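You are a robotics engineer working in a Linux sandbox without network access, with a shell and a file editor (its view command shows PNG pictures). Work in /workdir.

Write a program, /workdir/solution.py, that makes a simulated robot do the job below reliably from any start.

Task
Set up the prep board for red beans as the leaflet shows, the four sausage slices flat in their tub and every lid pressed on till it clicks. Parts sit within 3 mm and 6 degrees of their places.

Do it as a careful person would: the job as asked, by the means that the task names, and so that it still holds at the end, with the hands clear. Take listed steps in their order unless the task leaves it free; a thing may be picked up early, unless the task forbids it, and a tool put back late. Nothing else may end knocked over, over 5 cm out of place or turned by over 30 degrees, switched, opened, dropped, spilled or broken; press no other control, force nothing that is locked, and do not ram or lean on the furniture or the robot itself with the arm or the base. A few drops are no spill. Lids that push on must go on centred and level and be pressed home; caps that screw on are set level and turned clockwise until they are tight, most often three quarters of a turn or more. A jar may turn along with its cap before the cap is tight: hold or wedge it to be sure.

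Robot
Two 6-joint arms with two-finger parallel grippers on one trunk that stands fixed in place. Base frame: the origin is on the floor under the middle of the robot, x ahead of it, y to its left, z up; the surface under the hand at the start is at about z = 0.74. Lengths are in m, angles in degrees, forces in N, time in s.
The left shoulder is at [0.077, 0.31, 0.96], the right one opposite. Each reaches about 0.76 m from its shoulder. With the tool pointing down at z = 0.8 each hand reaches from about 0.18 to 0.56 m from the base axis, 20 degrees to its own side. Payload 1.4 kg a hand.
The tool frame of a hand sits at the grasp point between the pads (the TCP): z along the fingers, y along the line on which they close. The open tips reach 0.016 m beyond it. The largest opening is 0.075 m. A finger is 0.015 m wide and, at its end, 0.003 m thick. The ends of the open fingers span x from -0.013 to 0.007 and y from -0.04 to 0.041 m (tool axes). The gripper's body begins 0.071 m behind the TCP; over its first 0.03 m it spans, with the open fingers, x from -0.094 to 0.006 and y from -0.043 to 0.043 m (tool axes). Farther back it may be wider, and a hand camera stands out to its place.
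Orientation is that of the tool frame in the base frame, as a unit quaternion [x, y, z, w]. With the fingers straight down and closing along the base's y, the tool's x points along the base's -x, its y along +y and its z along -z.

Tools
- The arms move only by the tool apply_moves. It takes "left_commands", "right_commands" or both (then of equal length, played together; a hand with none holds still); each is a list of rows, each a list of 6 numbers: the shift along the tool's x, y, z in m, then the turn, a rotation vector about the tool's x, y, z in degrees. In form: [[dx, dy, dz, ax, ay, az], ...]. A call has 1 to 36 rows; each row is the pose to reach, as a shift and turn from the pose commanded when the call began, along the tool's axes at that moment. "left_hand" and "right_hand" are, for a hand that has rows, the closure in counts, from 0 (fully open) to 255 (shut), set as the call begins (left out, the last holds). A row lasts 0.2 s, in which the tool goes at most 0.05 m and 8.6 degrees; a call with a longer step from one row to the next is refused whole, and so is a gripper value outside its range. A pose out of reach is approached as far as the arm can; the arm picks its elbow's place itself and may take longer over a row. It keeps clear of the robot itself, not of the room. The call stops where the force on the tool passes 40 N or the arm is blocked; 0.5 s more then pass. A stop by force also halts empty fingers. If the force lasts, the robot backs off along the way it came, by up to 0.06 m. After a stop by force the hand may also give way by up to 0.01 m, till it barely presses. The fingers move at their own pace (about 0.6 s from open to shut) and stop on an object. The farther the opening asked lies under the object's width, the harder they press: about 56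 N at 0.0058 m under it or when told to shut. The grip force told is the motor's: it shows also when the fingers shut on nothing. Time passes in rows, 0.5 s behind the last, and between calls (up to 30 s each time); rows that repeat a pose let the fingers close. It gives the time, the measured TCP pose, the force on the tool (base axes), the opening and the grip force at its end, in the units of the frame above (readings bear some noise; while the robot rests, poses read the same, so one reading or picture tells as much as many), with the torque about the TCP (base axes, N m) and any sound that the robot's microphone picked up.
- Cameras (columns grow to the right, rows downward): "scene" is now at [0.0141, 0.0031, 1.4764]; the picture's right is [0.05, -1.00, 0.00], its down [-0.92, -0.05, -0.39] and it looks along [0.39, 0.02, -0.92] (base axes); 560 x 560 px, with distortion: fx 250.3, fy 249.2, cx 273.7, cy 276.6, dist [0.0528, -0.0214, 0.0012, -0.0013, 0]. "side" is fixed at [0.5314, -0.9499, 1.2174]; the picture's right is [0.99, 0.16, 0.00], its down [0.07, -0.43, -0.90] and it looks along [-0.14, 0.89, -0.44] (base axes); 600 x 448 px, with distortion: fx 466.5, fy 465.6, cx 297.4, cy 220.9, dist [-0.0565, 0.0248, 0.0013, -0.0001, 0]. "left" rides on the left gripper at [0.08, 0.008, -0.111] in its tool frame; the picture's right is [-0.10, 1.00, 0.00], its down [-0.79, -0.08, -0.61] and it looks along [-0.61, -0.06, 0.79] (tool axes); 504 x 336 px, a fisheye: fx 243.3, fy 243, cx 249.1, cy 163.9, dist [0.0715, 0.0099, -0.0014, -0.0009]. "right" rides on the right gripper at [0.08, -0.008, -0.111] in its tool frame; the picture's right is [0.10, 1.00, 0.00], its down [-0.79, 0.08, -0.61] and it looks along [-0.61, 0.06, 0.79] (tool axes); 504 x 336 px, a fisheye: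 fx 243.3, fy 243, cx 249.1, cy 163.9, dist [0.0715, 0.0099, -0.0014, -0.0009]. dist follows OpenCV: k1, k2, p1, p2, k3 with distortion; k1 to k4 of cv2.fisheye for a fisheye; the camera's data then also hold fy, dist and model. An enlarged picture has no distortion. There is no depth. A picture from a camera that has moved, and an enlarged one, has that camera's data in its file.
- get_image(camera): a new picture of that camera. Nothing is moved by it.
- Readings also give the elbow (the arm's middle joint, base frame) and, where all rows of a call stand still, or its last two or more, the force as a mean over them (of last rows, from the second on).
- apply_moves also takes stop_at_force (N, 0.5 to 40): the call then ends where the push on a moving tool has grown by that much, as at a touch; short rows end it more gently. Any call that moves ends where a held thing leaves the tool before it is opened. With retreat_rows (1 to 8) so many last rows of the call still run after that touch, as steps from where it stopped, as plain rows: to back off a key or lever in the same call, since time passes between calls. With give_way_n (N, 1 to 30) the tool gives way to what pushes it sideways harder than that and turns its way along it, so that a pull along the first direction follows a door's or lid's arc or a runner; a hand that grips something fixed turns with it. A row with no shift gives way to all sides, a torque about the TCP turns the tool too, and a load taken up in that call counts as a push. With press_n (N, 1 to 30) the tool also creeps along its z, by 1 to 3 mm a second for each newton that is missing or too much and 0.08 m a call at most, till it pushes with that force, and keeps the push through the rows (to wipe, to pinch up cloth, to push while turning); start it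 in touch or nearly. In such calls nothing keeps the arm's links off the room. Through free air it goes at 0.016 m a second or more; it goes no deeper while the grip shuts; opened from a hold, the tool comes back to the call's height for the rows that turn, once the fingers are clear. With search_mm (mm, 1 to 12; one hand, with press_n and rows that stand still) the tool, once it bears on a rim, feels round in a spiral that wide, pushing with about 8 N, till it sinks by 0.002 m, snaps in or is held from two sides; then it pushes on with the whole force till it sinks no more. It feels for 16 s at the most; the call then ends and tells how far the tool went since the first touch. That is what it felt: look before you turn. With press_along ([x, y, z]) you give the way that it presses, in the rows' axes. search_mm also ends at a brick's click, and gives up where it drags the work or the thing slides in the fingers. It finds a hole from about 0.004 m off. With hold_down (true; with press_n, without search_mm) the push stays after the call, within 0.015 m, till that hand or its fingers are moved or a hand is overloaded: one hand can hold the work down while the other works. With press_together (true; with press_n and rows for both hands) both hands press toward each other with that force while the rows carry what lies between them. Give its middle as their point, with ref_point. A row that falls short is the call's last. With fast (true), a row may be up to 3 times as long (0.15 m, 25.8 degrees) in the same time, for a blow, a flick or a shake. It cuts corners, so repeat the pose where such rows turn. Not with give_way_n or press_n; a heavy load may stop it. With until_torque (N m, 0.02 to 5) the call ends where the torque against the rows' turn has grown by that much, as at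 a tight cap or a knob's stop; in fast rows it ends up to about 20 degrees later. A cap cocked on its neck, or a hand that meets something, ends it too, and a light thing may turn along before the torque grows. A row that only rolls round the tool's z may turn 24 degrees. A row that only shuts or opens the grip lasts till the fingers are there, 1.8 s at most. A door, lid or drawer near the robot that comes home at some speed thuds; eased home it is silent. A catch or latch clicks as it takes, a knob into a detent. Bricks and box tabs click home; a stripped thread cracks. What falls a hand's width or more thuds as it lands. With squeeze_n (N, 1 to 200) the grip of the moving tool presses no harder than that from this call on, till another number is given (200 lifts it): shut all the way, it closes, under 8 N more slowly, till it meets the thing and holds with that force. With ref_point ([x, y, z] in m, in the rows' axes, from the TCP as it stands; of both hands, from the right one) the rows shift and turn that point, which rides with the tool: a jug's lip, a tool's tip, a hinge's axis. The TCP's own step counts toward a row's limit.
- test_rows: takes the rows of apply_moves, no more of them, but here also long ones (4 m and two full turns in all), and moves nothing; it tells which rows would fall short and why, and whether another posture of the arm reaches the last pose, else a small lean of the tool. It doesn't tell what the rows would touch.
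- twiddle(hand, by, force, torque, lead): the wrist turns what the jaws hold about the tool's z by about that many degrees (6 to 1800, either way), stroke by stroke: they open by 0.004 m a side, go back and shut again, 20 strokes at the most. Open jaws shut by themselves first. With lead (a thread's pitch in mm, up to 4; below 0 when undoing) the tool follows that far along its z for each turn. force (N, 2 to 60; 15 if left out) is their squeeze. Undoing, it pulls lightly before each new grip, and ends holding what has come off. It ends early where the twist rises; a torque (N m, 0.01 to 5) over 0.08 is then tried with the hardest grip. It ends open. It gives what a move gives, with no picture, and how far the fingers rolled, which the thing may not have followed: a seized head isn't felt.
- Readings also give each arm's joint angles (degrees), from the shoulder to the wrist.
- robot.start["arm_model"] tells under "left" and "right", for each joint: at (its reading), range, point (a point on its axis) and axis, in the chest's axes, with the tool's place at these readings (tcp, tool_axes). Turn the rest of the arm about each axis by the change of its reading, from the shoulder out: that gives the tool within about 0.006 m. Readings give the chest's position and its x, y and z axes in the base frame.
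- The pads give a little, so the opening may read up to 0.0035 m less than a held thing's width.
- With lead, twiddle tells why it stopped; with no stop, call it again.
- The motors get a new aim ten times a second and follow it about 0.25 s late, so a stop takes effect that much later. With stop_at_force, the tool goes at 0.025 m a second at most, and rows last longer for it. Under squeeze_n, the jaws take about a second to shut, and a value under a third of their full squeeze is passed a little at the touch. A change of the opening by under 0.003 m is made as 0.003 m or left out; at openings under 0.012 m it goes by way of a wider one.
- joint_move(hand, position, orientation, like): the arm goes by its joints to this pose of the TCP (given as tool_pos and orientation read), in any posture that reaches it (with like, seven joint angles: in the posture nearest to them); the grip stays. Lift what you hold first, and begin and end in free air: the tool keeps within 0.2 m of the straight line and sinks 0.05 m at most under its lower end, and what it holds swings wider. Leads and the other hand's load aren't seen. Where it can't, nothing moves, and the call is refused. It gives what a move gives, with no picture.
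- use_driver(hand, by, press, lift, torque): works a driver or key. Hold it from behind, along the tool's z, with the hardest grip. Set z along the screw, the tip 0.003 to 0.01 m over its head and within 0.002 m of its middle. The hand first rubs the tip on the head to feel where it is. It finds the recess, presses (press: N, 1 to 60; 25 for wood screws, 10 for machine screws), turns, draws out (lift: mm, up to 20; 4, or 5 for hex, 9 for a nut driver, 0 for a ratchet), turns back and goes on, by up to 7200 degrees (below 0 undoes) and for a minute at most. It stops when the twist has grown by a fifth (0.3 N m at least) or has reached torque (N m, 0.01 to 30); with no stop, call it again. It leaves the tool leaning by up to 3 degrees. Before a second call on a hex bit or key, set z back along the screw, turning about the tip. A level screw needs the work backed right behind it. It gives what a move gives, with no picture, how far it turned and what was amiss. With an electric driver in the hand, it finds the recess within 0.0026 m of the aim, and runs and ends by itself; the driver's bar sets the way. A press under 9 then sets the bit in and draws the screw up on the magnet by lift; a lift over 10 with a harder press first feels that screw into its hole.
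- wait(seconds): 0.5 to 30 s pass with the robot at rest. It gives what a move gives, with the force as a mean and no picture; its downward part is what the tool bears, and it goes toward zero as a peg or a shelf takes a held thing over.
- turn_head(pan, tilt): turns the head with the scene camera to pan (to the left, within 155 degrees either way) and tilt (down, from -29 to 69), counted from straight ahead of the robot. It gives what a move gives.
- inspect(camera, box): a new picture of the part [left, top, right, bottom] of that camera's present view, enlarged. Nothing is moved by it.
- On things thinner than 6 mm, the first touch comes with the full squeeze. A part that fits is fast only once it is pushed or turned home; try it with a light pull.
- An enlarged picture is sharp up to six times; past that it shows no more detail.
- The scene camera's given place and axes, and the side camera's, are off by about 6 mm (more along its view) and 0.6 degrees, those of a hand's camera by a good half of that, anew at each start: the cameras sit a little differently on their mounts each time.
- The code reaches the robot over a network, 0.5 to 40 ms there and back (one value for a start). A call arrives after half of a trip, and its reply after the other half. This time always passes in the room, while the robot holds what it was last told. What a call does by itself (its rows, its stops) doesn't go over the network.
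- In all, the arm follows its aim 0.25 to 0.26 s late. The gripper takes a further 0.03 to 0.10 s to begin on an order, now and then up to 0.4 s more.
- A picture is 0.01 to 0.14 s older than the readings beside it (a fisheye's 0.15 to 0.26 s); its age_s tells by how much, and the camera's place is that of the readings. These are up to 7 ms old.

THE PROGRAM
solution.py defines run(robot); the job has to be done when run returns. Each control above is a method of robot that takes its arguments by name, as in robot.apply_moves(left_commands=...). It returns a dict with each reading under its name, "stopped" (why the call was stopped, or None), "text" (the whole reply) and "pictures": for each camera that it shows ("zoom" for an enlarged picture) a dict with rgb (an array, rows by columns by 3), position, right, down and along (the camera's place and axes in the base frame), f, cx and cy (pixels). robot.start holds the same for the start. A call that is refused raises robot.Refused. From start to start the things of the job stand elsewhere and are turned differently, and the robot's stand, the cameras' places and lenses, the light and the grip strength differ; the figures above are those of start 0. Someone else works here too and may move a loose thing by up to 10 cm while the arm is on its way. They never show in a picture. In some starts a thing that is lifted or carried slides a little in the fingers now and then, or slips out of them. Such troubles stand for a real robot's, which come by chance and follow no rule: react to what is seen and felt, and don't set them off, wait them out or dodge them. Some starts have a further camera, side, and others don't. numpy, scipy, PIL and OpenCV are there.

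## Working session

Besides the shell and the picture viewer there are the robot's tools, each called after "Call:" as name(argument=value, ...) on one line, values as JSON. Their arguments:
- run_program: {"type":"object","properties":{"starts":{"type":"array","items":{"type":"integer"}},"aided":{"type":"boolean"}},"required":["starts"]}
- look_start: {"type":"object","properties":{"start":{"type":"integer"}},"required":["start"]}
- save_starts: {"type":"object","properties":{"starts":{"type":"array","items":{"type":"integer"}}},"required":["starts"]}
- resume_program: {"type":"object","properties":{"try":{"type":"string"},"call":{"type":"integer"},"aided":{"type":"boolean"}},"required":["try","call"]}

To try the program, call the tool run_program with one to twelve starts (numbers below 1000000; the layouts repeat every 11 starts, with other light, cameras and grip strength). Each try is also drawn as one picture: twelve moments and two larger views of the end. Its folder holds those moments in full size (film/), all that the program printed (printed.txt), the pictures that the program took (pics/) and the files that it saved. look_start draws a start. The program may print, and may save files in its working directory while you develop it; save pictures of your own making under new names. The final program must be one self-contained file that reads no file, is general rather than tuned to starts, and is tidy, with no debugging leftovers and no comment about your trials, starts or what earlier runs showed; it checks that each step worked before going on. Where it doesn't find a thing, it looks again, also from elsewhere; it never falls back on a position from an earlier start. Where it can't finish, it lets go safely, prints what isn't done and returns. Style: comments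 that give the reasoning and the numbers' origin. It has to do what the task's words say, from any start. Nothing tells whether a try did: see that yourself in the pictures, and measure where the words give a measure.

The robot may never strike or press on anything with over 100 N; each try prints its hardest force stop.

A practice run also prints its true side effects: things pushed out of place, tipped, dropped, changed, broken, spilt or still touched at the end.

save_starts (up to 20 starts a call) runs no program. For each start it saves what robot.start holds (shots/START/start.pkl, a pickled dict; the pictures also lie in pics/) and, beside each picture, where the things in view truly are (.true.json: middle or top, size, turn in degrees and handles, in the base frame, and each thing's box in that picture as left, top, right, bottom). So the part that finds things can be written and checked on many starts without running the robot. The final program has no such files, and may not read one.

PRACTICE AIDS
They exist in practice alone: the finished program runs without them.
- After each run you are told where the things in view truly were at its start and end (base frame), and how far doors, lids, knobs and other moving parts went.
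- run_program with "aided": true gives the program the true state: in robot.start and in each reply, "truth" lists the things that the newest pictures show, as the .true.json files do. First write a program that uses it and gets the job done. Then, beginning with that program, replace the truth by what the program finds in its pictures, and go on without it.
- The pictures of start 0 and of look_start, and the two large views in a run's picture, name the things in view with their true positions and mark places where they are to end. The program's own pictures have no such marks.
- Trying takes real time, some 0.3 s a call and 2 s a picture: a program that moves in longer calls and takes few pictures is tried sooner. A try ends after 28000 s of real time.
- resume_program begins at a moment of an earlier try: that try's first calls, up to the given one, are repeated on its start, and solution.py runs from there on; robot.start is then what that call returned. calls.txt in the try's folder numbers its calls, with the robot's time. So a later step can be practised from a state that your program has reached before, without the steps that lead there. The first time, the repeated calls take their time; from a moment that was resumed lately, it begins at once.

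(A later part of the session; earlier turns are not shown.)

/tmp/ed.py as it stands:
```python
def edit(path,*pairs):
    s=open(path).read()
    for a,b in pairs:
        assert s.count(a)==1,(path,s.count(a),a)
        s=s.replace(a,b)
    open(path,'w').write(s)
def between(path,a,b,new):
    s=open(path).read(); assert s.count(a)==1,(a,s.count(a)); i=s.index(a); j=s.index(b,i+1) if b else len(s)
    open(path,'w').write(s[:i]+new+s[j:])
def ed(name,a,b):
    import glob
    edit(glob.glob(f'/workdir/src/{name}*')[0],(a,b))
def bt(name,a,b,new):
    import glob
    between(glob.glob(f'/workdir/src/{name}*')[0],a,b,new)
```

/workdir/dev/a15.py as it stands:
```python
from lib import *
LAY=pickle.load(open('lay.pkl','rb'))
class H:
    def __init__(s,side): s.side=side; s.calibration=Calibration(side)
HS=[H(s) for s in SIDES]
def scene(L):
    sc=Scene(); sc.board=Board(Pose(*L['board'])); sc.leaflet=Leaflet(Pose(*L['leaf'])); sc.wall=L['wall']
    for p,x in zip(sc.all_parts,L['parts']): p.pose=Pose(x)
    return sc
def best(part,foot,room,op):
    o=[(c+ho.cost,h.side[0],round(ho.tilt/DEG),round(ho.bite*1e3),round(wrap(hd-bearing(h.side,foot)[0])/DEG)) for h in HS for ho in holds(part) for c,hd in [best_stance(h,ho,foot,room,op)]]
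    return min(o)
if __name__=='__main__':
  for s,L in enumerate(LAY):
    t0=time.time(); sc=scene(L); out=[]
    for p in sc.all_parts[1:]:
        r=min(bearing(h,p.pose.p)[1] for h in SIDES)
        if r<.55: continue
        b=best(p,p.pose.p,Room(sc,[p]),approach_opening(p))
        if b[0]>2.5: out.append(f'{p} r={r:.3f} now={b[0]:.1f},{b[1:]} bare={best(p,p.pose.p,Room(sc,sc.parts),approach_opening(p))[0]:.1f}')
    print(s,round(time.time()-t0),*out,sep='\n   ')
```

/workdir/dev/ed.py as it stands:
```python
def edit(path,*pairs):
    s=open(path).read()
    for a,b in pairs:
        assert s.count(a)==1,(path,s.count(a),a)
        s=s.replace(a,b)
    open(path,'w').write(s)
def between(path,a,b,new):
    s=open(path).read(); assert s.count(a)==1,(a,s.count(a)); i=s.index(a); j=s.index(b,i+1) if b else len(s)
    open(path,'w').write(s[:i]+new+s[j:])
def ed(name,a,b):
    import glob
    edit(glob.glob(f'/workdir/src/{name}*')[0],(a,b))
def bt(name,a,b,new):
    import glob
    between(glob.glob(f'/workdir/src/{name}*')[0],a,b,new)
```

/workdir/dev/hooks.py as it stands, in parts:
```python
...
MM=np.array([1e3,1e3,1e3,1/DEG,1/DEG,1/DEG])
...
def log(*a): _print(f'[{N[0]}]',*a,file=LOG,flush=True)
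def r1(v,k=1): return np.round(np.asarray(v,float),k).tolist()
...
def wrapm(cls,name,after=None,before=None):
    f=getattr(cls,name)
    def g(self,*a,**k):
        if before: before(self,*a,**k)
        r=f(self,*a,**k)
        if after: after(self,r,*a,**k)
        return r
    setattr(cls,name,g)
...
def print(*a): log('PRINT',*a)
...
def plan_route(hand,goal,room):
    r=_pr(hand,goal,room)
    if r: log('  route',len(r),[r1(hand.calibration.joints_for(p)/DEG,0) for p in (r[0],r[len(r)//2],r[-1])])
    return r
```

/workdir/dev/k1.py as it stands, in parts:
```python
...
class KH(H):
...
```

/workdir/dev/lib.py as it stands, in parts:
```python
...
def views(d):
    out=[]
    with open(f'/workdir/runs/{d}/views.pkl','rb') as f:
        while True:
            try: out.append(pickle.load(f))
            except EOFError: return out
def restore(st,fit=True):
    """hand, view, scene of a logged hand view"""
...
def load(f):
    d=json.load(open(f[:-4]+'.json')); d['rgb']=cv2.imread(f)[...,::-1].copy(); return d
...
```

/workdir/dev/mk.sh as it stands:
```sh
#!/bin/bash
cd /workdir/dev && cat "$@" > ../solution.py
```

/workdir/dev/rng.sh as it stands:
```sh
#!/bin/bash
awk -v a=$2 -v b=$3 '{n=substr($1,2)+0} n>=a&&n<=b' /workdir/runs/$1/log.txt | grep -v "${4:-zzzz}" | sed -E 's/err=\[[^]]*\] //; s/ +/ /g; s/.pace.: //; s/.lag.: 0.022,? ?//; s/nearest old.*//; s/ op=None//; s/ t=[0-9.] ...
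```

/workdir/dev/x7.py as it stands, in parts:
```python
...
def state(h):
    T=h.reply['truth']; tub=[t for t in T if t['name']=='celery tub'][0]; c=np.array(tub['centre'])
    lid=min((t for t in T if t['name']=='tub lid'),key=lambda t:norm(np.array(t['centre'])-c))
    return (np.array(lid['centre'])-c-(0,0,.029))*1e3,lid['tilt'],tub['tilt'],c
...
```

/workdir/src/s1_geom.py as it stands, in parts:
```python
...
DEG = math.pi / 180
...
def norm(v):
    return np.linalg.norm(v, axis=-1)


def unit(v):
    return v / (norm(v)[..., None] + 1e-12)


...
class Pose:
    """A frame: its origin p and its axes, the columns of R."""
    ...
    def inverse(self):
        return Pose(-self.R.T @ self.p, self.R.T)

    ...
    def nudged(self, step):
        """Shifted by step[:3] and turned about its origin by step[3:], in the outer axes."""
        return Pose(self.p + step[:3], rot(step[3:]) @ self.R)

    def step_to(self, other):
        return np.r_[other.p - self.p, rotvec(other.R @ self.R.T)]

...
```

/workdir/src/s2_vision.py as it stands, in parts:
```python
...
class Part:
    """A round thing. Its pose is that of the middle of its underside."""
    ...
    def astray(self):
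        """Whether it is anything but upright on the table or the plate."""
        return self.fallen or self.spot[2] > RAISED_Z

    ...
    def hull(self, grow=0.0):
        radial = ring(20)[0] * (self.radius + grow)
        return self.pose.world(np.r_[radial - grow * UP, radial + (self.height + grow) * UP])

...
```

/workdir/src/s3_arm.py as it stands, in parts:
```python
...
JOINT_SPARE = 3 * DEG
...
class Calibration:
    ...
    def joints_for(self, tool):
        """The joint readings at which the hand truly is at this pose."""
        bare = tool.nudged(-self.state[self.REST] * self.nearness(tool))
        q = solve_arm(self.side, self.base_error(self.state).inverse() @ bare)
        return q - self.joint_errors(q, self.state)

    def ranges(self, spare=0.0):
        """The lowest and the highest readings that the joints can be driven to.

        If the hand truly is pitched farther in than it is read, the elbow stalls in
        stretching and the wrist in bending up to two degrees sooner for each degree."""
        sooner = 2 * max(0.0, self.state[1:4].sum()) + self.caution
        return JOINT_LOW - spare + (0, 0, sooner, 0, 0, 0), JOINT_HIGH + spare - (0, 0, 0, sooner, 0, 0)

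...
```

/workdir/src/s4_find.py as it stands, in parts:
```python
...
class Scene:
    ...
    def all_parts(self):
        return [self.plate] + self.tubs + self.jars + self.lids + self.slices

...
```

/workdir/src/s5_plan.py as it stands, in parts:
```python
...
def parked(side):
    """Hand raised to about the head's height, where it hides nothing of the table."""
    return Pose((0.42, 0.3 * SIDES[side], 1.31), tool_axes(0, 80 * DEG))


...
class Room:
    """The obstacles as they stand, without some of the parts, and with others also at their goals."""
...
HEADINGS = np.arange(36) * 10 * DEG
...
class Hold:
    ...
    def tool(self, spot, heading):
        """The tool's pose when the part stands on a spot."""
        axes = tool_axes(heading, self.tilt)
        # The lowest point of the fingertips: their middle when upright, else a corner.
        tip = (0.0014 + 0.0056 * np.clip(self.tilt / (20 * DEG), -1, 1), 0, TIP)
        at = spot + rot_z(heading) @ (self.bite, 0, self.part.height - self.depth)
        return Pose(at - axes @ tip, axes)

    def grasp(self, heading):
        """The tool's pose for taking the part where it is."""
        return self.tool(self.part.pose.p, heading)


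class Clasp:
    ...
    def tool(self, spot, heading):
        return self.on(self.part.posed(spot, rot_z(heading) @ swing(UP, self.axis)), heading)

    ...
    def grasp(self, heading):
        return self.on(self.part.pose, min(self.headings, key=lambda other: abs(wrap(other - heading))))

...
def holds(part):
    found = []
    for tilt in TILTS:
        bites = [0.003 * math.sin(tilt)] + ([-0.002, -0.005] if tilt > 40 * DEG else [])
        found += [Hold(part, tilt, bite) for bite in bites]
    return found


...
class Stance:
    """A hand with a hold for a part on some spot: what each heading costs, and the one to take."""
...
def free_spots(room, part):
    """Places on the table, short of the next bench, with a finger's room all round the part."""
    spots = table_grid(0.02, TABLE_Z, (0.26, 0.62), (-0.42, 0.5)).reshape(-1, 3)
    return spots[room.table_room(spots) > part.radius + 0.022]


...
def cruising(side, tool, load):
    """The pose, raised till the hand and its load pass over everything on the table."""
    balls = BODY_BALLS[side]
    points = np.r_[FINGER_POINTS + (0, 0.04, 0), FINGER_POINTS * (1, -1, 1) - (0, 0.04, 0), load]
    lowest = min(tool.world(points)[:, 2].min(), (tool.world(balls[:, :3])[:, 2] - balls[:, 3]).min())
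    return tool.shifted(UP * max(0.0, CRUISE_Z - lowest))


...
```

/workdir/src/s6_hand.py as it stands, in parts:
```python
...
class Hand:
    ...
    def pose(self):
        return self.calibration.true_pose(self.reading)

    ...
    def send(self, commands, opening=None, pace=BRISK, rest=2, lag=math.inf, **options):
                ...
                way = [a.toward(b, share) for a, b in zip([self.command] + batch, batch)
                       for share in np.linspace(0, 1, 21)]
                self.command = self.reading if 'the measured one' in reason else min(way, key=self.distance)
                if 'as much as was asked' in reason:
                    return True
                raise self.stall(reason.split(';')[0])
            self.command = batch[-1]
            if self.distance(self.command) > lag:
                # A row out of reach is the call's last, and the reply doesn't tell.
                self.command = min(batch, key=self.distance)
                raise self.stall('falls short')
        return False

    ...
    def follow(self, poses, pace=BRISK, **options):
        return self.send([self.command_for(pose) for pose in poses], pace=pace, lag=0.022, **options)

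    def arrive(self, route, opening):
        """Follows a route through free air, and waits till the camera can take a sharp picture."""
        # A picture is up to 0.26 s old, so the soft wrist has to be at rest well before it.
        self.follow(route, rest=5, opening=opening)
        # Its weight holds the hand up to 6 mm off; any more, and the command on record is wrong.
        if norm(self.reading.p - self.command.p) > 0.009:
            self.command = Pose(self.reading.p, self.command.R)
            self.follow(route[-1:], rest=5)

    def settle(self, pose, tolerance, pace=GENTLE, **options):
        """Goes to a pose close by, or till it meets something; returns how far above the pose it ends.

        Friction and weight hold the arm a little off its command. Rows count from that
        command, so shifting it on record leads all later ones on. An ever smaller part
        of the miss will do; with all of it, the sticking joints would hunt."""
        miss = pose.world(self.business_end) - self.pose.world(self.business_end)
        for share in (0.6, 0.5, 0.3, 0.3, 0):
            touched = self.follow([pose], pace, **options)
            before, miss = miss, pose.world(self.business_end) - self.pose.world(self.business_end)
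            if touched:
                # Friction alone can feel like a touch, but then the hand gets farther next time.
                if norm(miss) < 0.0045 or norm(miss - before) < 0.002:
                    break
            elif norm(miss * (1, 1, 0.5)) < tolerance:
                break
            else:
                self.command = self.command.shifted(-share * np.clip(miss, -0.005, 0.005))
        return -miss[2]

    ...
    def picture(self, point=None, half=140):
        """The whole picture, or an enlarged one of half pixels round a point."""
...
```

Call:
resume_program(try="041_start9917", call=533)

```text
start 9917: the program ran to its end; ended at 1065 s after 2 calls; force stops 0; side effects: none; picture: runs/044_start9917/film.png
truly, at the start (base frame, m): prep board middle [0.516, -0.118, 0.751], turned -89.0 degrees; celery tub middle [0.595, 0.295, 0.77], turned -165.0 degrees; pepper tub middle [0.412, 0.343, 0.77], turned -20.0 degrees; onion tub middle [0.505, 0.123, 0.77], turned -128.0 degrees; sausage tub middle [0.367, 0.144, 0.77], turned 83.0 degrees; cajun seasoning jar middle [0.682, 0.12, 0.768], turned 19.0 degrees; black pepper jar middle [0.727, 0.255, 0.768], turned 12.0 degrees; bouillon jar middle [0.64, -0.052, 0.768], turned 109.0 degrees; thyme jar middle [0.356, 0.034, 0.768], turned -19.0 degrees; thick sausage slice middle [0.364, -0.515, 0.746], turned 147.0 degrees; thick sausage slice middle [0.314, -0.176, 0.746], turned -150.0 degrees; thick sausage slice middle [0.601, -0.327, 0.746], turned -169.0 degrees; thick sausage slice middle [0.255, -0.303, 0.746], turned -113.0 degrees; tub lid middle [0.332, -0.254, 0.747], turned 10.0 degrees; tub lid middle [0.613, -0.468, 0.747], turned 44.0 degrees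; tub lid middle [0.482, -0.523, 0.747], turned 89.0 degrees
truly, at the end (base frame, m): prep board middle [0.516, -0.118, 0.751], turned -89.0 degrees; celery tub middle [0.557, 0.004, 0.778], turned 145.0 degrees; pepper tub middle [0.558, -0.076, 0.778], turned -70.0 degrees; onion tub middle [0.558, -0.157, 0.778], turned -128.0 degrees; sausage tub middle [0.56, -0.237, 0.778], turned 33.0 degrees; cajun seasoning jar middle [0.479, 0.002, 0.776], turned -89.0 degrees; black pepper jar middle [0.48, -0.077, 0.776], turned -89.0 degrees; bouillon jar middle [0.481, -0.158, 0.776], turned -90.0 degrees; thyme jar middle [0.41, -0.242, 0.768], turned -178.0 degrees; thick sausage slice middle [0.56, -0.237, 0.758], turned 177.0 degrees; thick sausage slice middle [0.558, -0.237, 0.771], turned 150.0 degrees; thick sausage slice middle [0.561, -0.237, 0.783], turned -119.0 degrees; thick sausage slice middle [0.558, -0.237, 0.796], turned -42.0 degrees; tub lid middle [0.557, 0.004, 0.807], turned -11.0 degrees; tub lid middle [0.558, -0.076, 0.807], turned 134.0 degrees; tub lid middle [0.558, -0.157, 0.807], turned 179.0 degrees
start 1058.9 [ 0.383 -0.23   0.847] [11.8 29.  99.3 53.5  5.6 25.6] F [0.4, 0.7, 0.0] None []
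14 [[12.0, 22.0, 101.0, 54.0, 8.0, 25.0], [12.0, 10.0, 101.0, 54.0, 11.0, 22.0], [12.0, 0.0, 99.0, 55.0, 14.0, 18.0], [11.0, -7.0, 95.0, 54.0, 15.0, 13.0], [10.0, -12.0, 90.0, 52.0, 13.0, 8.0], [7.0, -15.0, 84.0, 48.0, 10.0, 4.0], [3.0, -15.0, 77.0, 44.0, 4.0, 1.0]]
every row is in reach
parked 1064.7 [ 0.418 -0.299  1.314] [  0.7 -14.2  71.6  42.5   1.4   0.4] F [-0.7, -0.3, -1.1] None []
```

```bash
cd /workdir/dev; python3 - <<'E'
import re,glob,numpy as np
for d in sorted(glob.glob('/workdir/runs/040_*')+glob.glob('/workdir/runs/042_*')+glob.glob('/workdir/runs/039_*')):
    R=[]
    for l in open(d+'/log.txt'):
        m=re.match(r"\[(\d+)\]   (\w) send n=(\d+).*'rest': 5.*err=\[([^]]*)\]",l)
        if m: R.append((int(m[1]),m[2],np.array(eval(m[4]))))
    o=[]
    for s in 'lr':
        E=[(n,e) for n,x,e in R if x==s]; a=np.array([np.linalg.norm(e[3:]) for n,e in E]); p=np.array([np.linalg.norm(e[:3]) for n,e in E])
        o.append(f'{s}: ang med {np.median(a):.1f} max {a.max():.1f}@{E[a.argmax()][0]} last {a[-1]:.1f} pos med {np.median(p):.0f} max {p.max():.0f}@{E[p.argmax()][0]}')
    print(d[-13:],*o,sep=' | ')
E
grep -n "falls short" ../runs/039*/log.txt; grep -h "TOUCH" ../runs/042*/log.txt | cut -c1-330 | tail -3
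```

```text
s/039_start63 | l: ang med 0.6 max 1.5@736 last 0.9 pos med 3 max 10@608 | r: ang med 0.9 max 2.8@324 last 1.4 pos med 3 max 21@348
s/039_start66 | l: ang med 0.7 max 1.1@550 last 0.9 pos med 3 max 7@513 | r: ang med 0.6 max 1.2@167 last 0.7 pos med 2 max 5@209
s/039_start67 | l: ang med 0.5 max 0.9@586 last 0.5 pos med 2 max 7@336 | r: ang med 0.6 max 1.0@429 last 1.0 pos med 2 max 8@411
s/040_start68 | l: ang med 0.5 max 1.2@427 last 0.6 pos med 3 max 6@496 | r: ang med 0.5 max 1.1@442 last 1.1 pos med 2 max 4@504
s/040_start69 | l: ang med 0.4 max 1.1@108 last 0.6 pos med 2 max 5@208 | r: ang med 0.5 max 0.8@364 last 0.5 pos med 2 max 4@172
s/040_start70 | l: ang med 0.5 max 1.0@109 last 0.8 pos med 2 max 4@92 | r: ang med 0.5 max 0.9@293 last 0.6 pos med 2 max 4@245
s/040_start71 | l: ang med 0.6 max 1.2@335 last 1.2 pos med 3 max 9@582 | r: ang med 0.7 max 1.3@587 last 1.3 pos med 4 max 9@555
s/040_start72 | l: ang med 0.6 max 0.8@51 last 0.5 pos med 4 max 9@350 | r: ang med 0.5 max 0.9@87 last 0.7 pos med 2 max 6@87
s/040_start73 | l: ang med 0.5 max 0.7@53 last 0.4 pos med 2 max 6@53 | r: ang med 0.5 max 1.0@15 last 0.7 pos med 2 max 4@248
s/040_start74 | l: ang med 0.5 max 1.1@143 last 0.5 pos med 2 max 6@426 | r: ang med 0.5 max 0.7@50 last 0.4 pos med 2 max 4@129
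s/040_start75 | l: ang med 0.5 max 0.7@545 last 0.5 pos med 2 max 4@560 | r: ang med 0.5 max 1.0@430 last 0.5 pos med 2 max 5@38
s/040_start76 | l: ang med 0.4 max 1.1@484 last 0.8 pos med 2 max 5@484 | r: ang med 0.5 max 0.8@135 last 0.6 pos med 2 max 4@221
s/040_start77 | l: ang med 0.5 max 1.2@76 last 0.2 pos med 2 max 6@39 | r: ang med 0.5 max 1.0@207 last 0.5 pos med 2 max 5@375
s/040_start78 | l: ang med 0.4 max 0.9@260 last 0.3 pos med 2 max 6@260 | r: ang med 0.4 max 0.7@18 last 0.5 pos med 2 max 3@397
042_start9917 | l: ang med 0.6 max 0.9@344 last 0.5 pos med 3 max 5@364 | r: ang med 0.5 max 1.0@315 last 0.8 pos med 2 max 5@261
../runs/039_start63/log.txt:484:[357] PRINT Trouble: the right hand falls short.
[456]   r send n=1 t=942.2 {'pace': 0.003, 'lag': 0.022, 'stop_at_force': 5} op=None z=0.7929 err=[1.3, 0.9, 2.2, 0.0, 0.1, 0.0] F=[-0.3, -0.5, 0.2] w=0.0353 g=13.4 TOUCH
```

```bash
cd /workdir/dev; awk '{n=substr($1,2)+0} n>=308&&n<=360' ../runs/039_start63/log.txt | grep -E "r send|PRINT|PRESS|PUT_ON|TAKE" | sed -E "s/'pace': //; s/'lag': 0.022,? ?//; s/ op=None//; s/ t=[0-9.]+//; s/ w=.*g=[0-9.]+//; s/ +/ /g" | cut -c1-150; grep -rhoE "stopped[^\"']{0,260}" /workdir/runs/00[0-9]*/printed.txt /workdir/runs/01*/printed.txt /workdir/runs/0[01]*/log.txt 2>/dev/null | sed -E 's/[0-9]+(\.[0-9]+)?/N/g' | cut -c1-280 | sort | uniq -c | sort -rn | head -8
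```

```text
[308] r send n=1 {0.005, 'stop_at_force': 8} z=0.7623 err=[1.7, -0.5, 1.4, -0.1, 0.1, 0.0] F=[-2.9, 0.6, 0.3] 
[309] r send n=1 {0.005, 'stop_at_force': 8} z=0.7616 err=[1.3, -0.5, 0.7, -0.1, 0.2, 0.1] F=[1.0, -0.1, -0.0] 
[310] r send n=0 {'rest': 7, 'squeeze_n': 15} op=0 z=0.7614 err=[1.3, -0.6, 0.5, -0.1, 0.2, 0.1] F=[-1.0, 0.0, 0.6] 
[311] r send n=0 z=0.7614 err=[1.3, -0.6, 0.5, -0.1, 0.2, 0.1] F=[-1.4, 0.1, 0.9] 
[311] PUT_ON green lid Hold right tilt 38 bite 2 rel -29 at [0.4848 0.042 0.8025] r=0.545 cost 1.7
[312] r send n=5 {0.035, 'rest': 0} z=0.8508 err=[1.9, -0.0, -2.6, -0.0, -0.1, 0.0] F=[-2.1, 0.9, 0.4] 
[313] r send n=15 {0.035, 'rest': 5} z=0.8489 err=[-0.9, 1.4, -4.5, -0.3, 0.3, 0.4] F=[1.8, 2.0, -0.1] 
[315] r send n=1 {0.01, 'rest': 3} z=0.8391 err=[-0.5, 1.1, 0.5, 0.2, 0.2, 0.3] F=[-0.1, 0.0, 0.7] 
[317] r send n=1 {0.003, } z=0.8321 err=[0.4, 0.6, -0.2, 0.2, 0.3, 0.3] F=[0.2, 0.2, 0.5] 
[318] r send n=1 {0.003, 'stop_at_force': 6} z=0.8289 err=[3.8, 1.5, 6.7, 0.4, -0.8, 0.0] F=[0.6, 0.2, 0.7] TOUCH
[319] r send n=1 {0.003, 'stop_at_force': 6} z=0.8283 err=[5.7, 2.3, 6.1, 0.4, -1.6, -0.2] F=[-1.7, -2.0, 5.6] TOUCH
[320] r send n=1 {0.003, 'stop_at_force': 6} z=0.8281 err=[8.1, 2.5, 5.9, 0.6, -2.2, -0.3] F=[1.6, 1.1, 0.1] TOUCH
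[321] r send n=1 {0.003, 'stop_at_force': 6} z=0.8276 err=[9.2, 2.1, 5.4, 0.4, -2.5, -0.4] F=[0.1, -1.1, 1.1] TOUCH
[322] r send n=0 {'rest': 4} op=0.0692 z=0.8263 err=[7.8, 2.2, -1.2, 0.4, -2.4, -0.3] F=[0.4, 0.3, 0.2] 
[322] PRESS_HOME green lid
[323] r send n=5 {0.035, 'rest': 0} z=0.8472 err=[8.6, 3.2, -1.5, 0.4, -2.3, -0.7] F=[1.9, 0.8, -1.3] 
[324] r send n=7 {0.035, 'rest': 5} op=0.075 z=0.8685 err=[7.5, 2.9, -0.4, 0.7, -2.6, -0.6] F=[-1.9, -1.3, -0.2] 
[326] r send n=0 {'rest': 4, 'squeeze_n': 40} op=0 z=0.8654 err=[5.9, 2.2, -3.2, 0.3, -2.1, -0.6] F=[0.2, 0.2, 0.0] 
[327] r send n=1 {0.01, } z=0.8453 err=[7.2, 1.8, 1.3, 0.3, -2.6, -0.6] F=[-0.6, -0.5, 0.4] 
[328] r send n=1 {0.01, } z=0.8408 err=[3.9, 0.3, -3.2, 0.3, -2.4, -0.5] F=[2.6, 1.8, 0.7] 
[329] r send n=1 {0.01, } z=0.8415 err=[1.8, 0.2, -2.6, 0.3, -2.4, -0.4] F=[2.3, 2.0, 0.3] 
[330] r send n=1 {0.01, } z=0.8429 err=[1.9, -0.4, -1.2, 0.3, -2.4, -0.5] F=[0.6, 0.6, -0.2] 
[331] r send n=1 {0.01, } z=0.8430 err=[1.5, 0.3, -1.1, 0.3, -2.4, -0.4] F=[0.4, 0.1, -0.3] 
[331] PRESS_HOME green lid
[332] r send n=5 {0.035, 'rest': 0} z=0.8484 err=[-0.5, -0.6, -2.4, 0.4, -2.0, -0.3] F=[0.9, 0.6, -0.6] 
[333] r send n=2 {0.035, 'rest': 5} op=0.075 z=0.8689 err=[0.1, 1.6, -0.1, 0.7, -2.6, 0.0] F=[-1.2, -1.1, -0.5] 
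[335] r send n=0 {'rest': 4, 'squeeze_n': 40} op=0 z=0.8709 err=[1.0, 1.3, 1.9, 0.7, -2.3, -0.2] F=[-0.4, -0.3, -0.1] 
[336] r send n=1 {0.01, } z=0.8454 err=[0.1, 1.7, 1.4, 0.4, -2.2, -0.2] F=[0.3, 0.5, 0.4] 
[337] r send n=1 {0.01, } z=0.8442 err=[0.0, 0.5, 0.2, 0.3, -2.1, -0.3] F=[0.6, 0.5, 0.1] 
[338] r send n=1 {0.005, 'rest': 3} z=0.8378 err=[5.2, 3.7, 9.7, 1.4, -3.4, -0.3] F=[-2.2, -1.5, 11.4] 
[339] r send n=1 {0.005, 'rest': 3} z=0.8367 err=[13.2, 10.1, 15.9, 3.1, -5.3, -0.3] F=[-2.4, -1.7, 15.7] 
[340] r send n=1 {0.005, 'rest': 3} z=0.8356 err=[21.2, 16.8, 21.6, 4.9, -7.6, -0.3] F=[-1.0, 0.0, 20.3] 
[341] r send n=1 {0.005, 'rest': 3} z=0.8321 err=[25.3, 20.9, 23.6, 5.4, -8.3, -0.2] F=[-1.7, -1.3, 23.6] 
[342] r send n=1 {0.005, 'rest': 3} z=0.8289 err=[33.6, 25.9, 26.0, 6.9, -10.1, -0.4] F=[-0.6, 0.0, 25.8] 
[343] r send n=1 {0.005, 'rest': 3} z=0.8261 err=[39.0, 30.2, 27.9, 7.9, -11.2, -0.3] F=[0.4, 0.6, 26.0] 
[344] r send n=1 {0.005, 'rest': 3} z=0.8248 err=[43.6, 34.4, 30.8, 8.9, -12.6, -0.3] F=[-0.8, -0.4, 30.4] 
[345] r send n=1 {0.005, 'rest': 3} z=0.8240 err=[48.4, 37.4, 32.4, 9.6, -13.5, -0.3] F=[0.8, 1.0, 34.4] 
[346] r send n=9 z=0.8389 err=[3.5, 0.5, 4.9, 0.7, -2.9, -0.6] F=[-0.2, 0.4, 6.3] 
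[346] PRINT Trouble: the green lid has not clicked.
[347] r send n=5 {0.035, 'rest': 0} z=0.8468 err=[0.3, 0.5, -3.6, 0.5, -2.2, -0.2] F=[0.4, -0.0, -0.7] 
[348] r send n=18 {0.035, 'rest': 5} z=1.3046 err=[-19.9, -4.9, -5.6, 0.3, -2.4, -0.4] F=[0.3, 0.4, 0.5] 
[349] r send n=1 {0.035, 'rest': 5} z=1.3114 err=[0.2, -0.9, 1.4, 0.4, -2.3, -0.0] F=[-0.4, -0.1, -1.4] 
[357] PRINT Trouble: the right hand falls short.
[358] r send n=18 {0.035, 'rest': 5} z=1.3076 err=[7.2, 7.0, -2.4, 0.4, -1.7, 0.1] F=[-0.2, -0.3, -1.1] 
[359] r send n=1 {0.035, 'rest': 5} z=1.3103 err=[0.2, -0.2, 0.3, 0.3, -1.6, -0.3] F=[0.1, 0.2, -0.6] 
      8 stopped in row N (left hand): the force on the tool changed by as much as was asked; the commanded pose now lies on the row
      8 stopped
      5 stopped in row N (left hand): it sank and bears again, or is held from two sides; the commanded pose is now the measured
      4 stopped in row N (left hand): the force on the tool changed by as much as was asked; the commanded pose now lies on the 
      2 stopped in row N (right hand): the held thing left the tool.
      2 stopped in row N (right hand): the force on the tool changed by as much as was asked; the commanded pose now lies on the row
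      1 stopped in row N (right hand): the force on the tool passed its limit at N N (the readings are from after the stop); the commanded pose is now the measured one
```

```bash
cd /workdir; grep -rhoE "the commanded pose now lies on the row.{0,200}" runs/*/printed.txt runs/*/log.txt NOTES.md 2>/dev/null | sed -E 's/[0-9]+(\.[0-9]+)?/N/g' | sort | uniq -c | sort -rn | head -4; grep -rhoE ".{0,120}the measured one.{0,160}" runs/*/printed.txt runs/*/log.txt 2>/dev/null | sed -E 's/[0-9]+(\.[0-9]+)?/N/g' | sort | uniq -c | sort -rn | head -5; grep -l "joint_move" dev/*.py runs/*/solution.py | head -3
python3 - <<'E'
import re,glob,numpy as np,collections
# change of the orientation error across a series of touches, free air to free air
out=[]
for d in sorted(glob.glob('/workdir/runs/03[6-9]_*')+glob.glob('/workdir/runs/04[02]_*')):
    last={};T=collections.defaultdict(list)
    for l in open(d+'/log.txt'):
        m=re.match(r"\[(\d+)\]   (\w) send n=(\d+).*err=\[([^]]*)\] F=\[([^]]*)\]",l)
        if not m: continue
        s=m[2]; e=np.array(eval(m[4]))
        if 'TOUCH' in l: T[s].append((int(m[1]),eval(m[5])[2],round(float(np.linalg.norm(e[3:])),1)))
        elif "'rest': 5" in l:
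            if s in last: out.append((np.linalg.norm(e[3:])-last[s],d[-11:],T[s]))
            last[s]=np.linalg.norm(e[3:]); T[s]=[]
for n in range(5):
    a=[o[0] for o in out if len(o[2])==n]
    if a: print(n,len(a),np.mean(a).round(2),np.max(a).round(2))
for o in sorted(out,key=lambda o:-o[0])[:6]: print(round(o[0],1),*o[1:])
E
```

```text
     10 the commanded pose now lies on the row's line, as far along as the tool got
      1 hand): the force on the tool passed its limit at N N (the readings are from after the stop); the commanded pose is now the measured one
0 2314 0.01 1.39
1 25 0.06 0.81
2 9 -0.07 0.5
4 1 2.18 2.18
2.2 039_start63 [(318, 0.7, 0.9), (319, 5.6, 1.7), (320, 0.1, 2.3), (321, 1.1, 2.6)]
1.4 /036_start0 []
1.0 038_start60 []
1.0 037_start55 []
0.9 040_start71 []
0.9 040_start68 []
```

```bash
cd /workdir/dev; python3 - <<'E'
from ed import *
ed('s6','''                # A row out of reach is the call's last, and the reply doesn't tell.
                self.command = min(batch, key=self.distance)
''','''                # A row out of reach is the call's last, and the reply doesn't tell which it was.
                self.command = self.reading
''')
bt('s6','    def arrive(','    def settle(','''    def realign(self):
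        """Corrects the command on record, in free air; returns whether it was wrong.

        Stops may leave the robot's command shifted and turned from it, and the next long
        move would go astray. Weight and friction alone make up to 6 mm and 1.3 degrees."""
        step = self.command.step_to(self.reading)
        wrong = norm(step[:3]) > 0.009 or norm(step[3:]) > 1.5 * DEG
        if wrong:
            self.command = self.reading
        return wrong

    def arrive(self, route, opening):
        """Follows a route through free air, and waits till the camera can take a sharp picture."""
        self.realign()
        # A picture is up to 0.26 s old, so the soft wrist has to be at rest well before it.
        self.follow(route, rest=5, opening=opening)
        if self.realign():
            self.follow(route[-1:], rest=5)

''')
E
cat > x14.py <<'E'
# stress: the record of the command is spoilt after letting go and after closing
RNG=np.random.default_rng(3)
def spoil(h):
    if RNG.random()<.4:
        st=np.r_[RNG.normal(0,.005,3)*(1,1,.3),unit(RNG.normal(size=3))*RNG.uniform(2,5)*DEG]; h.command=h.command.nudged(st); log('DROP record spoilt',r1(st*MM))
wrapm(Job,'let_go',lambda j,r,st:spoil(st.hand))
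wrapm(Hand,'close_on',lambda h,r,*a:spoil(h))
E
cat >> hooks.py <<'E'
wrapm(Hand,'realign',lambda h,r:r and log('  REALIGN',h._st),lambda h:setattr(h,'_st',r1(h.command.step_to(h.reading)*MM)))
def _rd(h,r,reply):
    if reply.get('stopped'): log('  STOPPED',reply['stopped'][25:230])
wrapm(Hand,'read',_rd)
E
sed -n '/def travel/,/def park/p' ../src/s7*; ./mk.sh ../src/s*.py hooks.py x14.py
```

```text
    def travel(self, hand, goal, opening=None):
        """Brings a hand above goal, the other one out of its way first."""
        if self.out not in (None, hand):
            self.park()
        self.out = hand
        route = plan_route(hand, goal, Room(self.scene, [hand.held]))
        if not route:
            raise Trouble(f'the {hand.side} hand has no free way to {goal.p.round(3)}')
        here = hand.pose
        if route[0].p[2] > here.p[2] + 0.002:
            # Slowly out of the narrow first, and the fingers move only once they are clear.
            hand.follow([here.shifted(UP * min(rise, route[0].p[2] - here.p[2]))
                         for rise in (0.004, 0.01, 0.02, 0.04, 1)], rest=0)
        hand.arrive(route[1:], opening)

    def park(self):
```

Call:
run_program(starts=[83,90], aided=true)

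```text
start 83: the program ran to its end; ended at 1170 s after 557 calls; force stops 0; side effects: none; picture: runs/045_start83/film.png
truly, at the start (base frame, m): prep board middle [0.516, -0.118, 0.751], turned -89.0 degrees; celery tub middle [0.595, 0.295, 0.77], turned -165.0 degrees; pepper tub middle [0.412, 0.343, 0.77], turned -20.0 degrees; onion tub middle [0.505, 0.123, 0.77], turned -128.0 degrees; sausage tub middle [0.367, 0.144, 0.77], turned 83.0 degrees; cajun seasoning jar middle [0.682, 0.12, 0.768], turned 19.0 degrees; black pepper jar middle [0.727, 0.255, 0.768], turned 12.0 degrees; bouillon jar middle [0.64, -0.052, 0.768], turned 109.0 degrees; thyme jar middle [0.356, 0.034, 0.768], turned -19.0 degrees; thick sausage slice middle [0.364, -0.515, 0.746], turned 147.0 degrees; thick sausage slice middle [0.314, -0.176, 0.746], turned -150.0 degrees; thick sausage slice middle [0.601, -0.327, 0.746], turned -169.0 degrees; thick sausage slice middle [0.255, -0.303, 0.746], turned -113.0 degrees; tub lid middle [0.332, -0.254, 0.747], turned 10.0 degrees; tub lid middle [0.613, -0.468, 0.747], turned 44.0 degrees; tub lid middle [0.482, -0.523, 0.747], turned 89.0 degrees
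truly, at the end (base frame, m): prep board middle [0.516, -0.118, 0.751], turned -89.0 degrees; celery tub middle [0.557, 0.004, 0.778], turned 145.0 degrees; pepper tub middle [0.558, -0.077, 0.778], turned -70.0 degrees; onion tub middle [0.559, -0.157, 0.778], turned -128.0 degrees; sausage tub middle [0.561, -0.237, 0.778], turned 43.0 degrees; cajun seasoning jar middle [0.479, 0.002, 0.776], turned -88.0 degrees; black pepper jar middle [0.48, -0.079, 0.776], turned -90.0 degrees; bouillon jar middle [0.482, -0.158, 0.776], turned -89.0 degrees; thyme jar middle [0.483, -0.239, 0.776], turned -88.0 degrees; thick sausage slice middle [0.56, -0.237, 0.758], turned -173.0 degrees; thick sausage slice middle [0.562, -0.237, 0.783], turned 150.0 degrees; thick sausage slice middle [0.56, -0.237, 0.771], turned -109.0 degrees; thick sausage slice middle [0.561, -0.237, 0.796], turned 67.0 degrees; tub lid middle [0.557, 0.004, 0.807], turned -20.0 degrees; tub lid middle [0.558, -0.077, 0.807], turned 125.0 degrees; tub lid middle [0.559, -0.157, 0.807], turned 169.0 degrees

start 90: the program ran to its end; ended at 1118 s after 551 calls; force stops 0; side effects: none; picture: runs/045_start90/film.png
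truly, at the start (base frame, m): prep board middle [0.431, -0.012, 0.751], turned -176.0 degrees; celery tub middle [0.343, 0.364, 0.77], turned 56.0 degrees; pepper tub middle [0.366, 0.14, 0.77], turned -16.0 degrees; onion tub middle [0.707, 0.389, 0.77], turned -75.0 degrees; sausage tub middle [0.49, 0.407, 0.77], turned -149.0 degrees; cajun seasoning jar middle [0.476, 0.198, 0.768], turned -157.0 degrees; black pepper jar middle [0.76, 0.238, 0.768], turned -154.0 degrees; bouillon jar middle [0.668, 0.069, 0.768], turned -45.0 degrees; thyme jar middle [0.639, 0.278, 0.768], turned -116.0 degrees; thick sausage slice middle [0.516, -0.517, 0.746], turned 40.0 degrees; thick sausage slice middle [0.664, -0.119, 0.746], turned 72.0 degrees; thick sausage slice middle [0.617, -0.29, 0.746], turned 154.0 degrees; thick sausage slice middle [0.304, -0.309, 0.746], turned 83.0 degrees; tub lid middle [0.563, -0.445, 0.747], turned 89.0 degrees; tub lid middle [0.735, -0.446, 0.747], turned -49.0 degrees; tub lid middle [0.393, -0.471, 0.747], turned 68.0 degrees
truly, at the end (base frame, m): prep board middle [0.431, -0.012, 0.751], turned -176.0 degrees; celery tub middle [0.554, -0.045, 0.778], turned -43.0 degrees; pepper tub middle [0.473, -0.051, 0.778], turned -52.0 degrees; onion tub middle [0.394, -0.057, 0.778], turned -136.0 degrees; sausage tub middle [0.314, -0.062, 0.778], turned -158.0 degrees; cajun seasoning jar middle [0.548, 0.033, 0.776], turned -176.0 degrees; black pepper jar middle [0.468, 0.026, 0.776], turned -176.0 degrees; bouillon jar middle [0.39, 0.021, 0.776], turned -177.0 degrees; thyme jar middle [0.309, 0.017, 0.776], turned -173.0 degrees; thick sausage slice middle [0.314, -0.062, 0.758], turned 90.0 degrees; thick sausage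 slice middle [0.315, -0.061, 0.783], turned 106.0 degrees; thick sausage slice middle [0.313, -0.062, 0.796], turned -175.0 degrees; thick sausage slice middle [0.313, -0.062, 0.771], turned 74.0 degrees; tub lid middle [0.554, -0.045, 0.807], turned 129.0 degrees; tub lid middle [0.473, -0.051, 0.807], turned -19.0 degrees; tub lid middle [0.394, -0.057, 0.807], turned 106.0 degrees
```

```bash
cd /workdir/dev; ./mk.sh ../src/s*.py; for d in 045_start83 045_start90; do echo == $d; grep -E "spoilt|REALIGN|PRINT|STALL|END" ../runs/$d/log.txt | sed -E 's/ +/ /g; s/DROP record //' | cut -c1-110 | tr '\n' ';' | cut -c1-1500; echo; grep -c snap ../runs/$d/log.txt; done; grep -h STOPPED ../runs/045*/log.txt | sed -E 's/[0-9]+(\.[0-9]+)?/N/g' | sort | uniq -c
```

```text
== 045_start83
[36] spoilt [-12.8, 2.1, -0.9, -0.5, -0.3, -2.4];[37] REALIGN [12.6, -2.3, -4.8, 0.6, 0.9, 2.1];[59] spoilt [1.1, -1.8, -0.4, -1.5, -2.3, -0.9];[60] REALIGN [1.2, -1.5, -1.6, 1.2, 1.8, 0.7];[94] spoilt [0.1, 7.7, 0.8, -2.3, -0.8, 2.4];[95] REALIGN [1.8, -9.9, -3.5, 2.0, 0.8, -2.5];[112] spoilt [5.0, -4.4, -0.4, 2.4, 1.6, 0.2];[113] REALIGN [-5.2, 5.9, -3.7, -2.1, -1.6, -0.1];[146] spoilt [-8.3, 1.4, 1.1, -1.8, -4.3, 0.1];[147] STALL falls short joints [-2.6, 78.1, 0.0, 19.0, 68.0, 102.1, 37.6] model [-2.6, 77.8, 19.6, 67.7, 12.1,;[147] PRINT Trouble: the right hand falls short.;[155] spoilt [3.7, 1.0, 1.7, -0.9, -3.8, 2.4];[156] REALIGN [0.6, -1.4, -14.1, 0.9, 3.8, -2.1];[171] spoilt [-3.9, 1.1, -3.7, 1.6, 1.1, -3.8];[172] REALIGN [2.7, 1.5, 0.6, -1.3, -0.4, 3.4];[204] spoilt [-4.6, 3.5, 1.7, -2.1, -0.5, 0.3];[205] REALIGN [5.4, -4.9, -3.5, 1.6, 0.3, -0.4];[214] spoilt [-6.0, 1.8, -1.6, 3.4, -0.1, -0.9];[215] REALIGN [6.6, 3.4, 1.5, -2.8, -0.3, 1.4];[277] spoilt [1.7, -3.2, -1.2, -1.5, 2.5, -2.7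];[278] REALIGN [-7.0, 1.1, -2.5, 1.3, -2.2, 2.0];[341] spoilt [-8.7, -0.0, 1.8, 1.8, 0.5, -0.8];[342] REALIGN [6.7, 4.4, -8.0, -1.6, -0.5, 1.2];[382] spoilt [-4.0, 0.7, -0.2, 0.6, 0.3, 3.0];[383] REALIGN [3.9, -0.9, 1.1, -0.5, -0.7, -2.0];[406] spoilt [-1.7, -3.0, 0.8, -3.5, 1.8, 1.6];[407] REALIGN [-2.5, -2.6, -4.1, 3.4, -1.4, -2.3];[444] spoilt [3.2, 10.2, -0.3, 1.5, 0.3, 3.4];[445] REALIGN [-3.0, -11.2, -1.3, -1.0, -0.3, -2.9];[458] spoilt [-5.4, -1.0, -1.2, 2.9, 1.3, -0.6];[459] R

4
== 045_start90
[50] spoilt [-12.8, 2.1, -0.9, -0.5, -0.3, -2.4];[51] REALIGN [12.1, -3.8, -1.3, 0.1, 0.6, 2.0];[73] spoilt [1.1, -1.8, -0.4, -1.5, -2.3, -0.9];[74] REALIGN [3.9, -1.5, -3.0, 1.0, 2.6, 0.3];[102] REALIGN [0.9, -0.5, -9.7, 0.9, 0.3, 0.5];[111] spoilt [0.1, 7.7, 0.8, -2.3, -0.8, 2.4];[112] REALIGN [1.6, -10.2, -1.7, 1.6, 0.3, -2.4];[131] spoilt [5.0, -4.4, -0.4, 2.4, 1.6, 0.2];[132] REALIGN [-5.4, 6.4, -3.5, -2.2, -1.6, -0.4];[175] spoilt [-8.3, 1.4, 1.1, -1.8, -4.3, 0.1];[176] REALIGN [14.9, -5.5, -4.6, 1.9, 4.0, 0.2];[185] spoilt [3.7, 1.0, 1.7, -0.9, -3.8, 2.4];[186] REALIGN [-1.4, -2.1, -4.1, 0.9, 3.7, -2.1];[195] spoilt [-3.9, 1.1, -3.7, 1.6, 1.1, -3.8];[196] REALIGN [1.9, 0.4, -0.5, -1.3, -0.8, 3.4];[230] spoilt [-4.6, 3.5, 1.7, -2.1, -0.5, 0.3];[231] REALIGN [6.7, -4.4, -3.1, 1.9, -0.2, -0.4];[248] spoilt [-6.0, 1.8, -1.6, 3.4, -0.1, -0.9];[249] REALIGN [6.0, 4.2, -3.9, -3.0, 0.8, 1.5];[314] PRINT Trouble: the white lid is not where it was.;[333] spoilt [1.7, -3.2, -1.2, -1.5, 2.5, -2.7];[334] REALIGN [-7.6, -0.7, -2.4, 1.1, -2.6, 2.1];[402] spoilt [-8.7, -0.0, 1.8, 1.8, 0.5, -0.8];[403] REALIGN [7.5, 3.3, -4.8, -1.5, -0.3, 1.0];[427] spoilt [-4.0, 0.7, -0.2, 0.6, 0.3, 3.0];[428] REALIGN [3.2, -0.7, -5.5, -0.9, 0.1, -2.9];[449] spoilt [-1.7, -3.0, 0.8, -3.5, 1.8, 1.6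];[450] REALIGN [-1.0, -3.8, -4.6, 3.4, -1.8, -1.9];[490] spoilt [3.2, 10.2, -0.3, 1.5, 0.3, 3.4];[491] REALIGN [-3.4, -10.3, -1.3, -1.6, -1.0, -3.3];[504] spoilt [-5.4, -1.0, -1.2, 2.9, 1.3, -0.6];[505] REAL

4
      1 [N]   STOPPED and): the force on the tool changed by as much as was asked; the commanded pose now lies on the row's line, as far along as the tool got
```

```bash
cd /workdir/dev; grep -h "no free way\|no place to set\|no hand gets\|no way to bring" ../runs/03[2-9]*/log.txt ../runs/04*/log.txt | cut -c1-100 | sed -E 's/^\[[0-9]+\] //' | sort | uniq -c; cat > k3.py <<'E'
# is there always a way back to the parking pose, also after a stall has cut the ranges shorter?
from k1 import *
import lib
g=np.random.default_rng(int(sys.argv[1])); n=0; C=collections.Counter(); t0=time.time()
while time.time()-t0<200:
    sc=scene(LAY[g.integers(11)]); h=KH(['left','right'][g.integers(2)]); h.calibration.state[:6]=g.normal(0,2*DEG,6)
    p=sc.all_parts[g.integers(1,17)]; room=Room(sc,[p]); ho=holds(p); st=Stance(h,ho[g.integers(len(ho))],p.pose.p,room)
    ok=np.flatnonzero(st.costs<6)
    if not len(ok): continue
    for i in g.choice(ok,min(3,len(ok)),replace=False):
        h.pose=st.hold.grasp(HEADINGS[i])
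        for caution in (0,6,12):
            h.calibration.caution=caution*DEG; h.held=None; h.load=np.zeros((0,3))
            r=lib.plan_route(h,parked(h.side),Room(sc)); C[caution,'park',bool(r)]+=1
            if not r and C[caution,'park',False]<4: print(caution,(h.calibration.joints_for(cruising(h.side,h.pose,h.load))/DEG).round(),(np.array(h.calibration.ranges())/DEG).round()[:,2:4].tolist())
            h.held=p; h.load=Part(p.kind,p.colour,h.pose.inverse()@p.pose).hull(); spots=free_spots(room,p); res='noplace'
            for spot in spots[np.argsort(norm(spots-h.pose.p))][:150]:
                s2=Stance(h,st.hold,spot,room)
                if s2.cost<s2.hold.cost+1: res=bool(lib.plan_route(h,s2.tool(spot),room)); break
            C[caution,'free',res]+=1
        h.calibration.caution=0
print(sorted(C.items(),key=str))
E
export OMP_NUM_THREADS=1 OPENBLAS_NUM_THREADS=1; python3 k3.py 0 > k3a.out 2>&1 & python3 k3.py 1; wait; cat k3a.out
```

```text
     22 PRINT Trouble: the left hand has no free way to [0.42 0.3  1.31].
      5 PRINT Trouble: there is no way to bring the black jar to its place.
      2 PRINT Trouble: there is no way to bring the red lid to its place.
      1 PRINT Trouble: there is no way to bring the white lid to its place.
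      6 PRINT Trouble: there is no way to bring the yellow lid to its place.
12 [  36.   51.   63.   74.  -43. -104.] [[46.0, -80.0], [168.0, 64.0]]
[((0, 'free', 'noplace'), 21), ((0, 'free', True), 1033), ((0, 'park', True), 1054), ((12, 'free', 'noplace'), 21), ((12, 'free', False), 6), ((12, 'free', True), 1027), ((12, 'park', False), 1), ((12, 'park', True), 1053), ((6, 'free', 'noplace'), 21), ((6, 'free', True), 1033), ((6, 'park', True), 1054)]
12 [19. 52. 68. 78. -6. 40.] [[38.0, -80.0], [168.0, 72.0]]
12 [ 42.  59.  52.  77. -14.  81.] [[38.0, -80.0], [168.0, 72.0]]
[((0, 'free', 'noplace'), 25), ((0, 'free', False), 2), ((0, 'free', True), 985), ((0, 'park', True), 1012), ((12, 'free', 'noplace'), 25), ((12, 'free', False), 1), ((12, 'free', True), 986), ((12, 'park', False), 2), ((12, 'park', True), 1010), ((6, 'free', 'noplace'), 25), ((6, 'free', False), 1), ((6, 'free', True), 986), ((6, 'park', True), 1012)]
```

```bash
cd /workdir/dev; grep -c "no free way" ../runs/03[2-9]*/log.txt | grep -v ":0"; d=$(grep -l "no free way" ../runs/03[2-9]*/log.txt | head -1); grep -B7 -m1 "no free way" $d | cut -c1-200; diff <(sed -n '/^def plan_route/,/^    return None/p' $(dirname $d)/solution.py) <(sed -n '/^def plan_route/,/^    return None/p' ../src/s5*)
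```

```text
../runs/032_start45/log.txt:22
[420]   held sausage slice 0.77  change [1.4, -2.0, -10.0, -0.1, -28.7, -0.0] lean 28.2 foot [0.3744 0.0783 0.8511] | est-true [0.3, -2.0, -2.6] tilt 37
[421]    TRUE new place thick sausage slice [0.388, 0.078, 0.76] tilt 17 nearest old [0.337, 0.139, 0.746]
[421]   l send n=1 t=829.1 {'pace': 0.01, 'lag': 0.022} op=None z=0.7589 err=[0.9, -0.4, -0.6, 0.1, -0.5, -0.4] F=[-2.5, 1.1, 0.3] w=0.037 g=3.1 
[422]   l send n=1 t=830.2 {'pace': 0.003, 'lag': 0.022, 'stop_at_force': 5} op=None z=0.7590 err=[0.7, -0.5, 13.1, 0.1, -0.3, -0.3] F=[-0.5, 0.3, 0.0] w=0.037 g=3.3 TOUCH
[422]   lower sausage slice left 11.5
[423]   l send n=0 t=831.8 {'rest': 4} op=0.0556 z=0.7594 err=[1.6, 1.3, 0.4, 0.4, -0.6, -0.5] F=[2.7, -1.2, 2.2] w=0.0559 g=0.0 
[423] TAKE sausage slice right tilt 42 bite 2 rel 0 at [0.3817 0.0814 0.74  ] r=0.499 cost 1.0
[423] PRINT Trouble: the left hand has no free way to [0.42 0.3  1.31].
```

```bash
cd /workdir/dev; cat > k4.py <<'E'
from lib import *
V=[s for s in views('032_start45') if s['n']<=423 and s['side']=='left'][-1]
h,v,sc,f=restore(V); h.held=None
r=[x for x in pickle.load(open('../runs/032_start45/rec.pkl','rb')) if x[0]<=423 and x[1]=='left'][-1]; h.reading=Pose(r[4],r[5])
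c=h.calibration; st=cruising('left',h.pose,h.load)
print(r[8],(c.joints_for(h.pose)/DEG).round(),(c.joints_for(st)/DEG).round(),(np.array(c.ranges(JOINT_SPARE))/DEG).round())
for way in (sweep,joint_sweep): print([(c.joints_for(cruising('left',p,h.load))/DEG).round().tolist() for p in way('left',st,parked('left'))[:3]])
print(plan_route(h,parked('left'),Room(sc)) is not None)
E
python3 k4.py
```

```text
[34.8, 77.5, 0.0, 36.2, 85.9, 92.0, -0.3] [-35.  77.  36.  86.  -2.   0.] [-35.  76.  18. 105.  -2.   0.] [[-145.  -85.   23.  -83.  -82. -111.]
 [ 145.  115.  171.   87.   82.  111.]]
[[-33.0, 60.0, 41.0, 93.0, -2.0, 1.0], [-31.0, 51.0, 51.0, 87.0, -2.0, 1.0], [-29.0, 43.0, 57.0, 82.0, -2.0, 1.0]]
[[-33.0, 71.0, 23.0, 101.0, -2.0, 0.0], [-31.0, 66.0, 27.0, 97.0, -2.0, 0.0], [-30.0, 62.0, 30.0, 94.0, -2.0, 0.0]]
False
```

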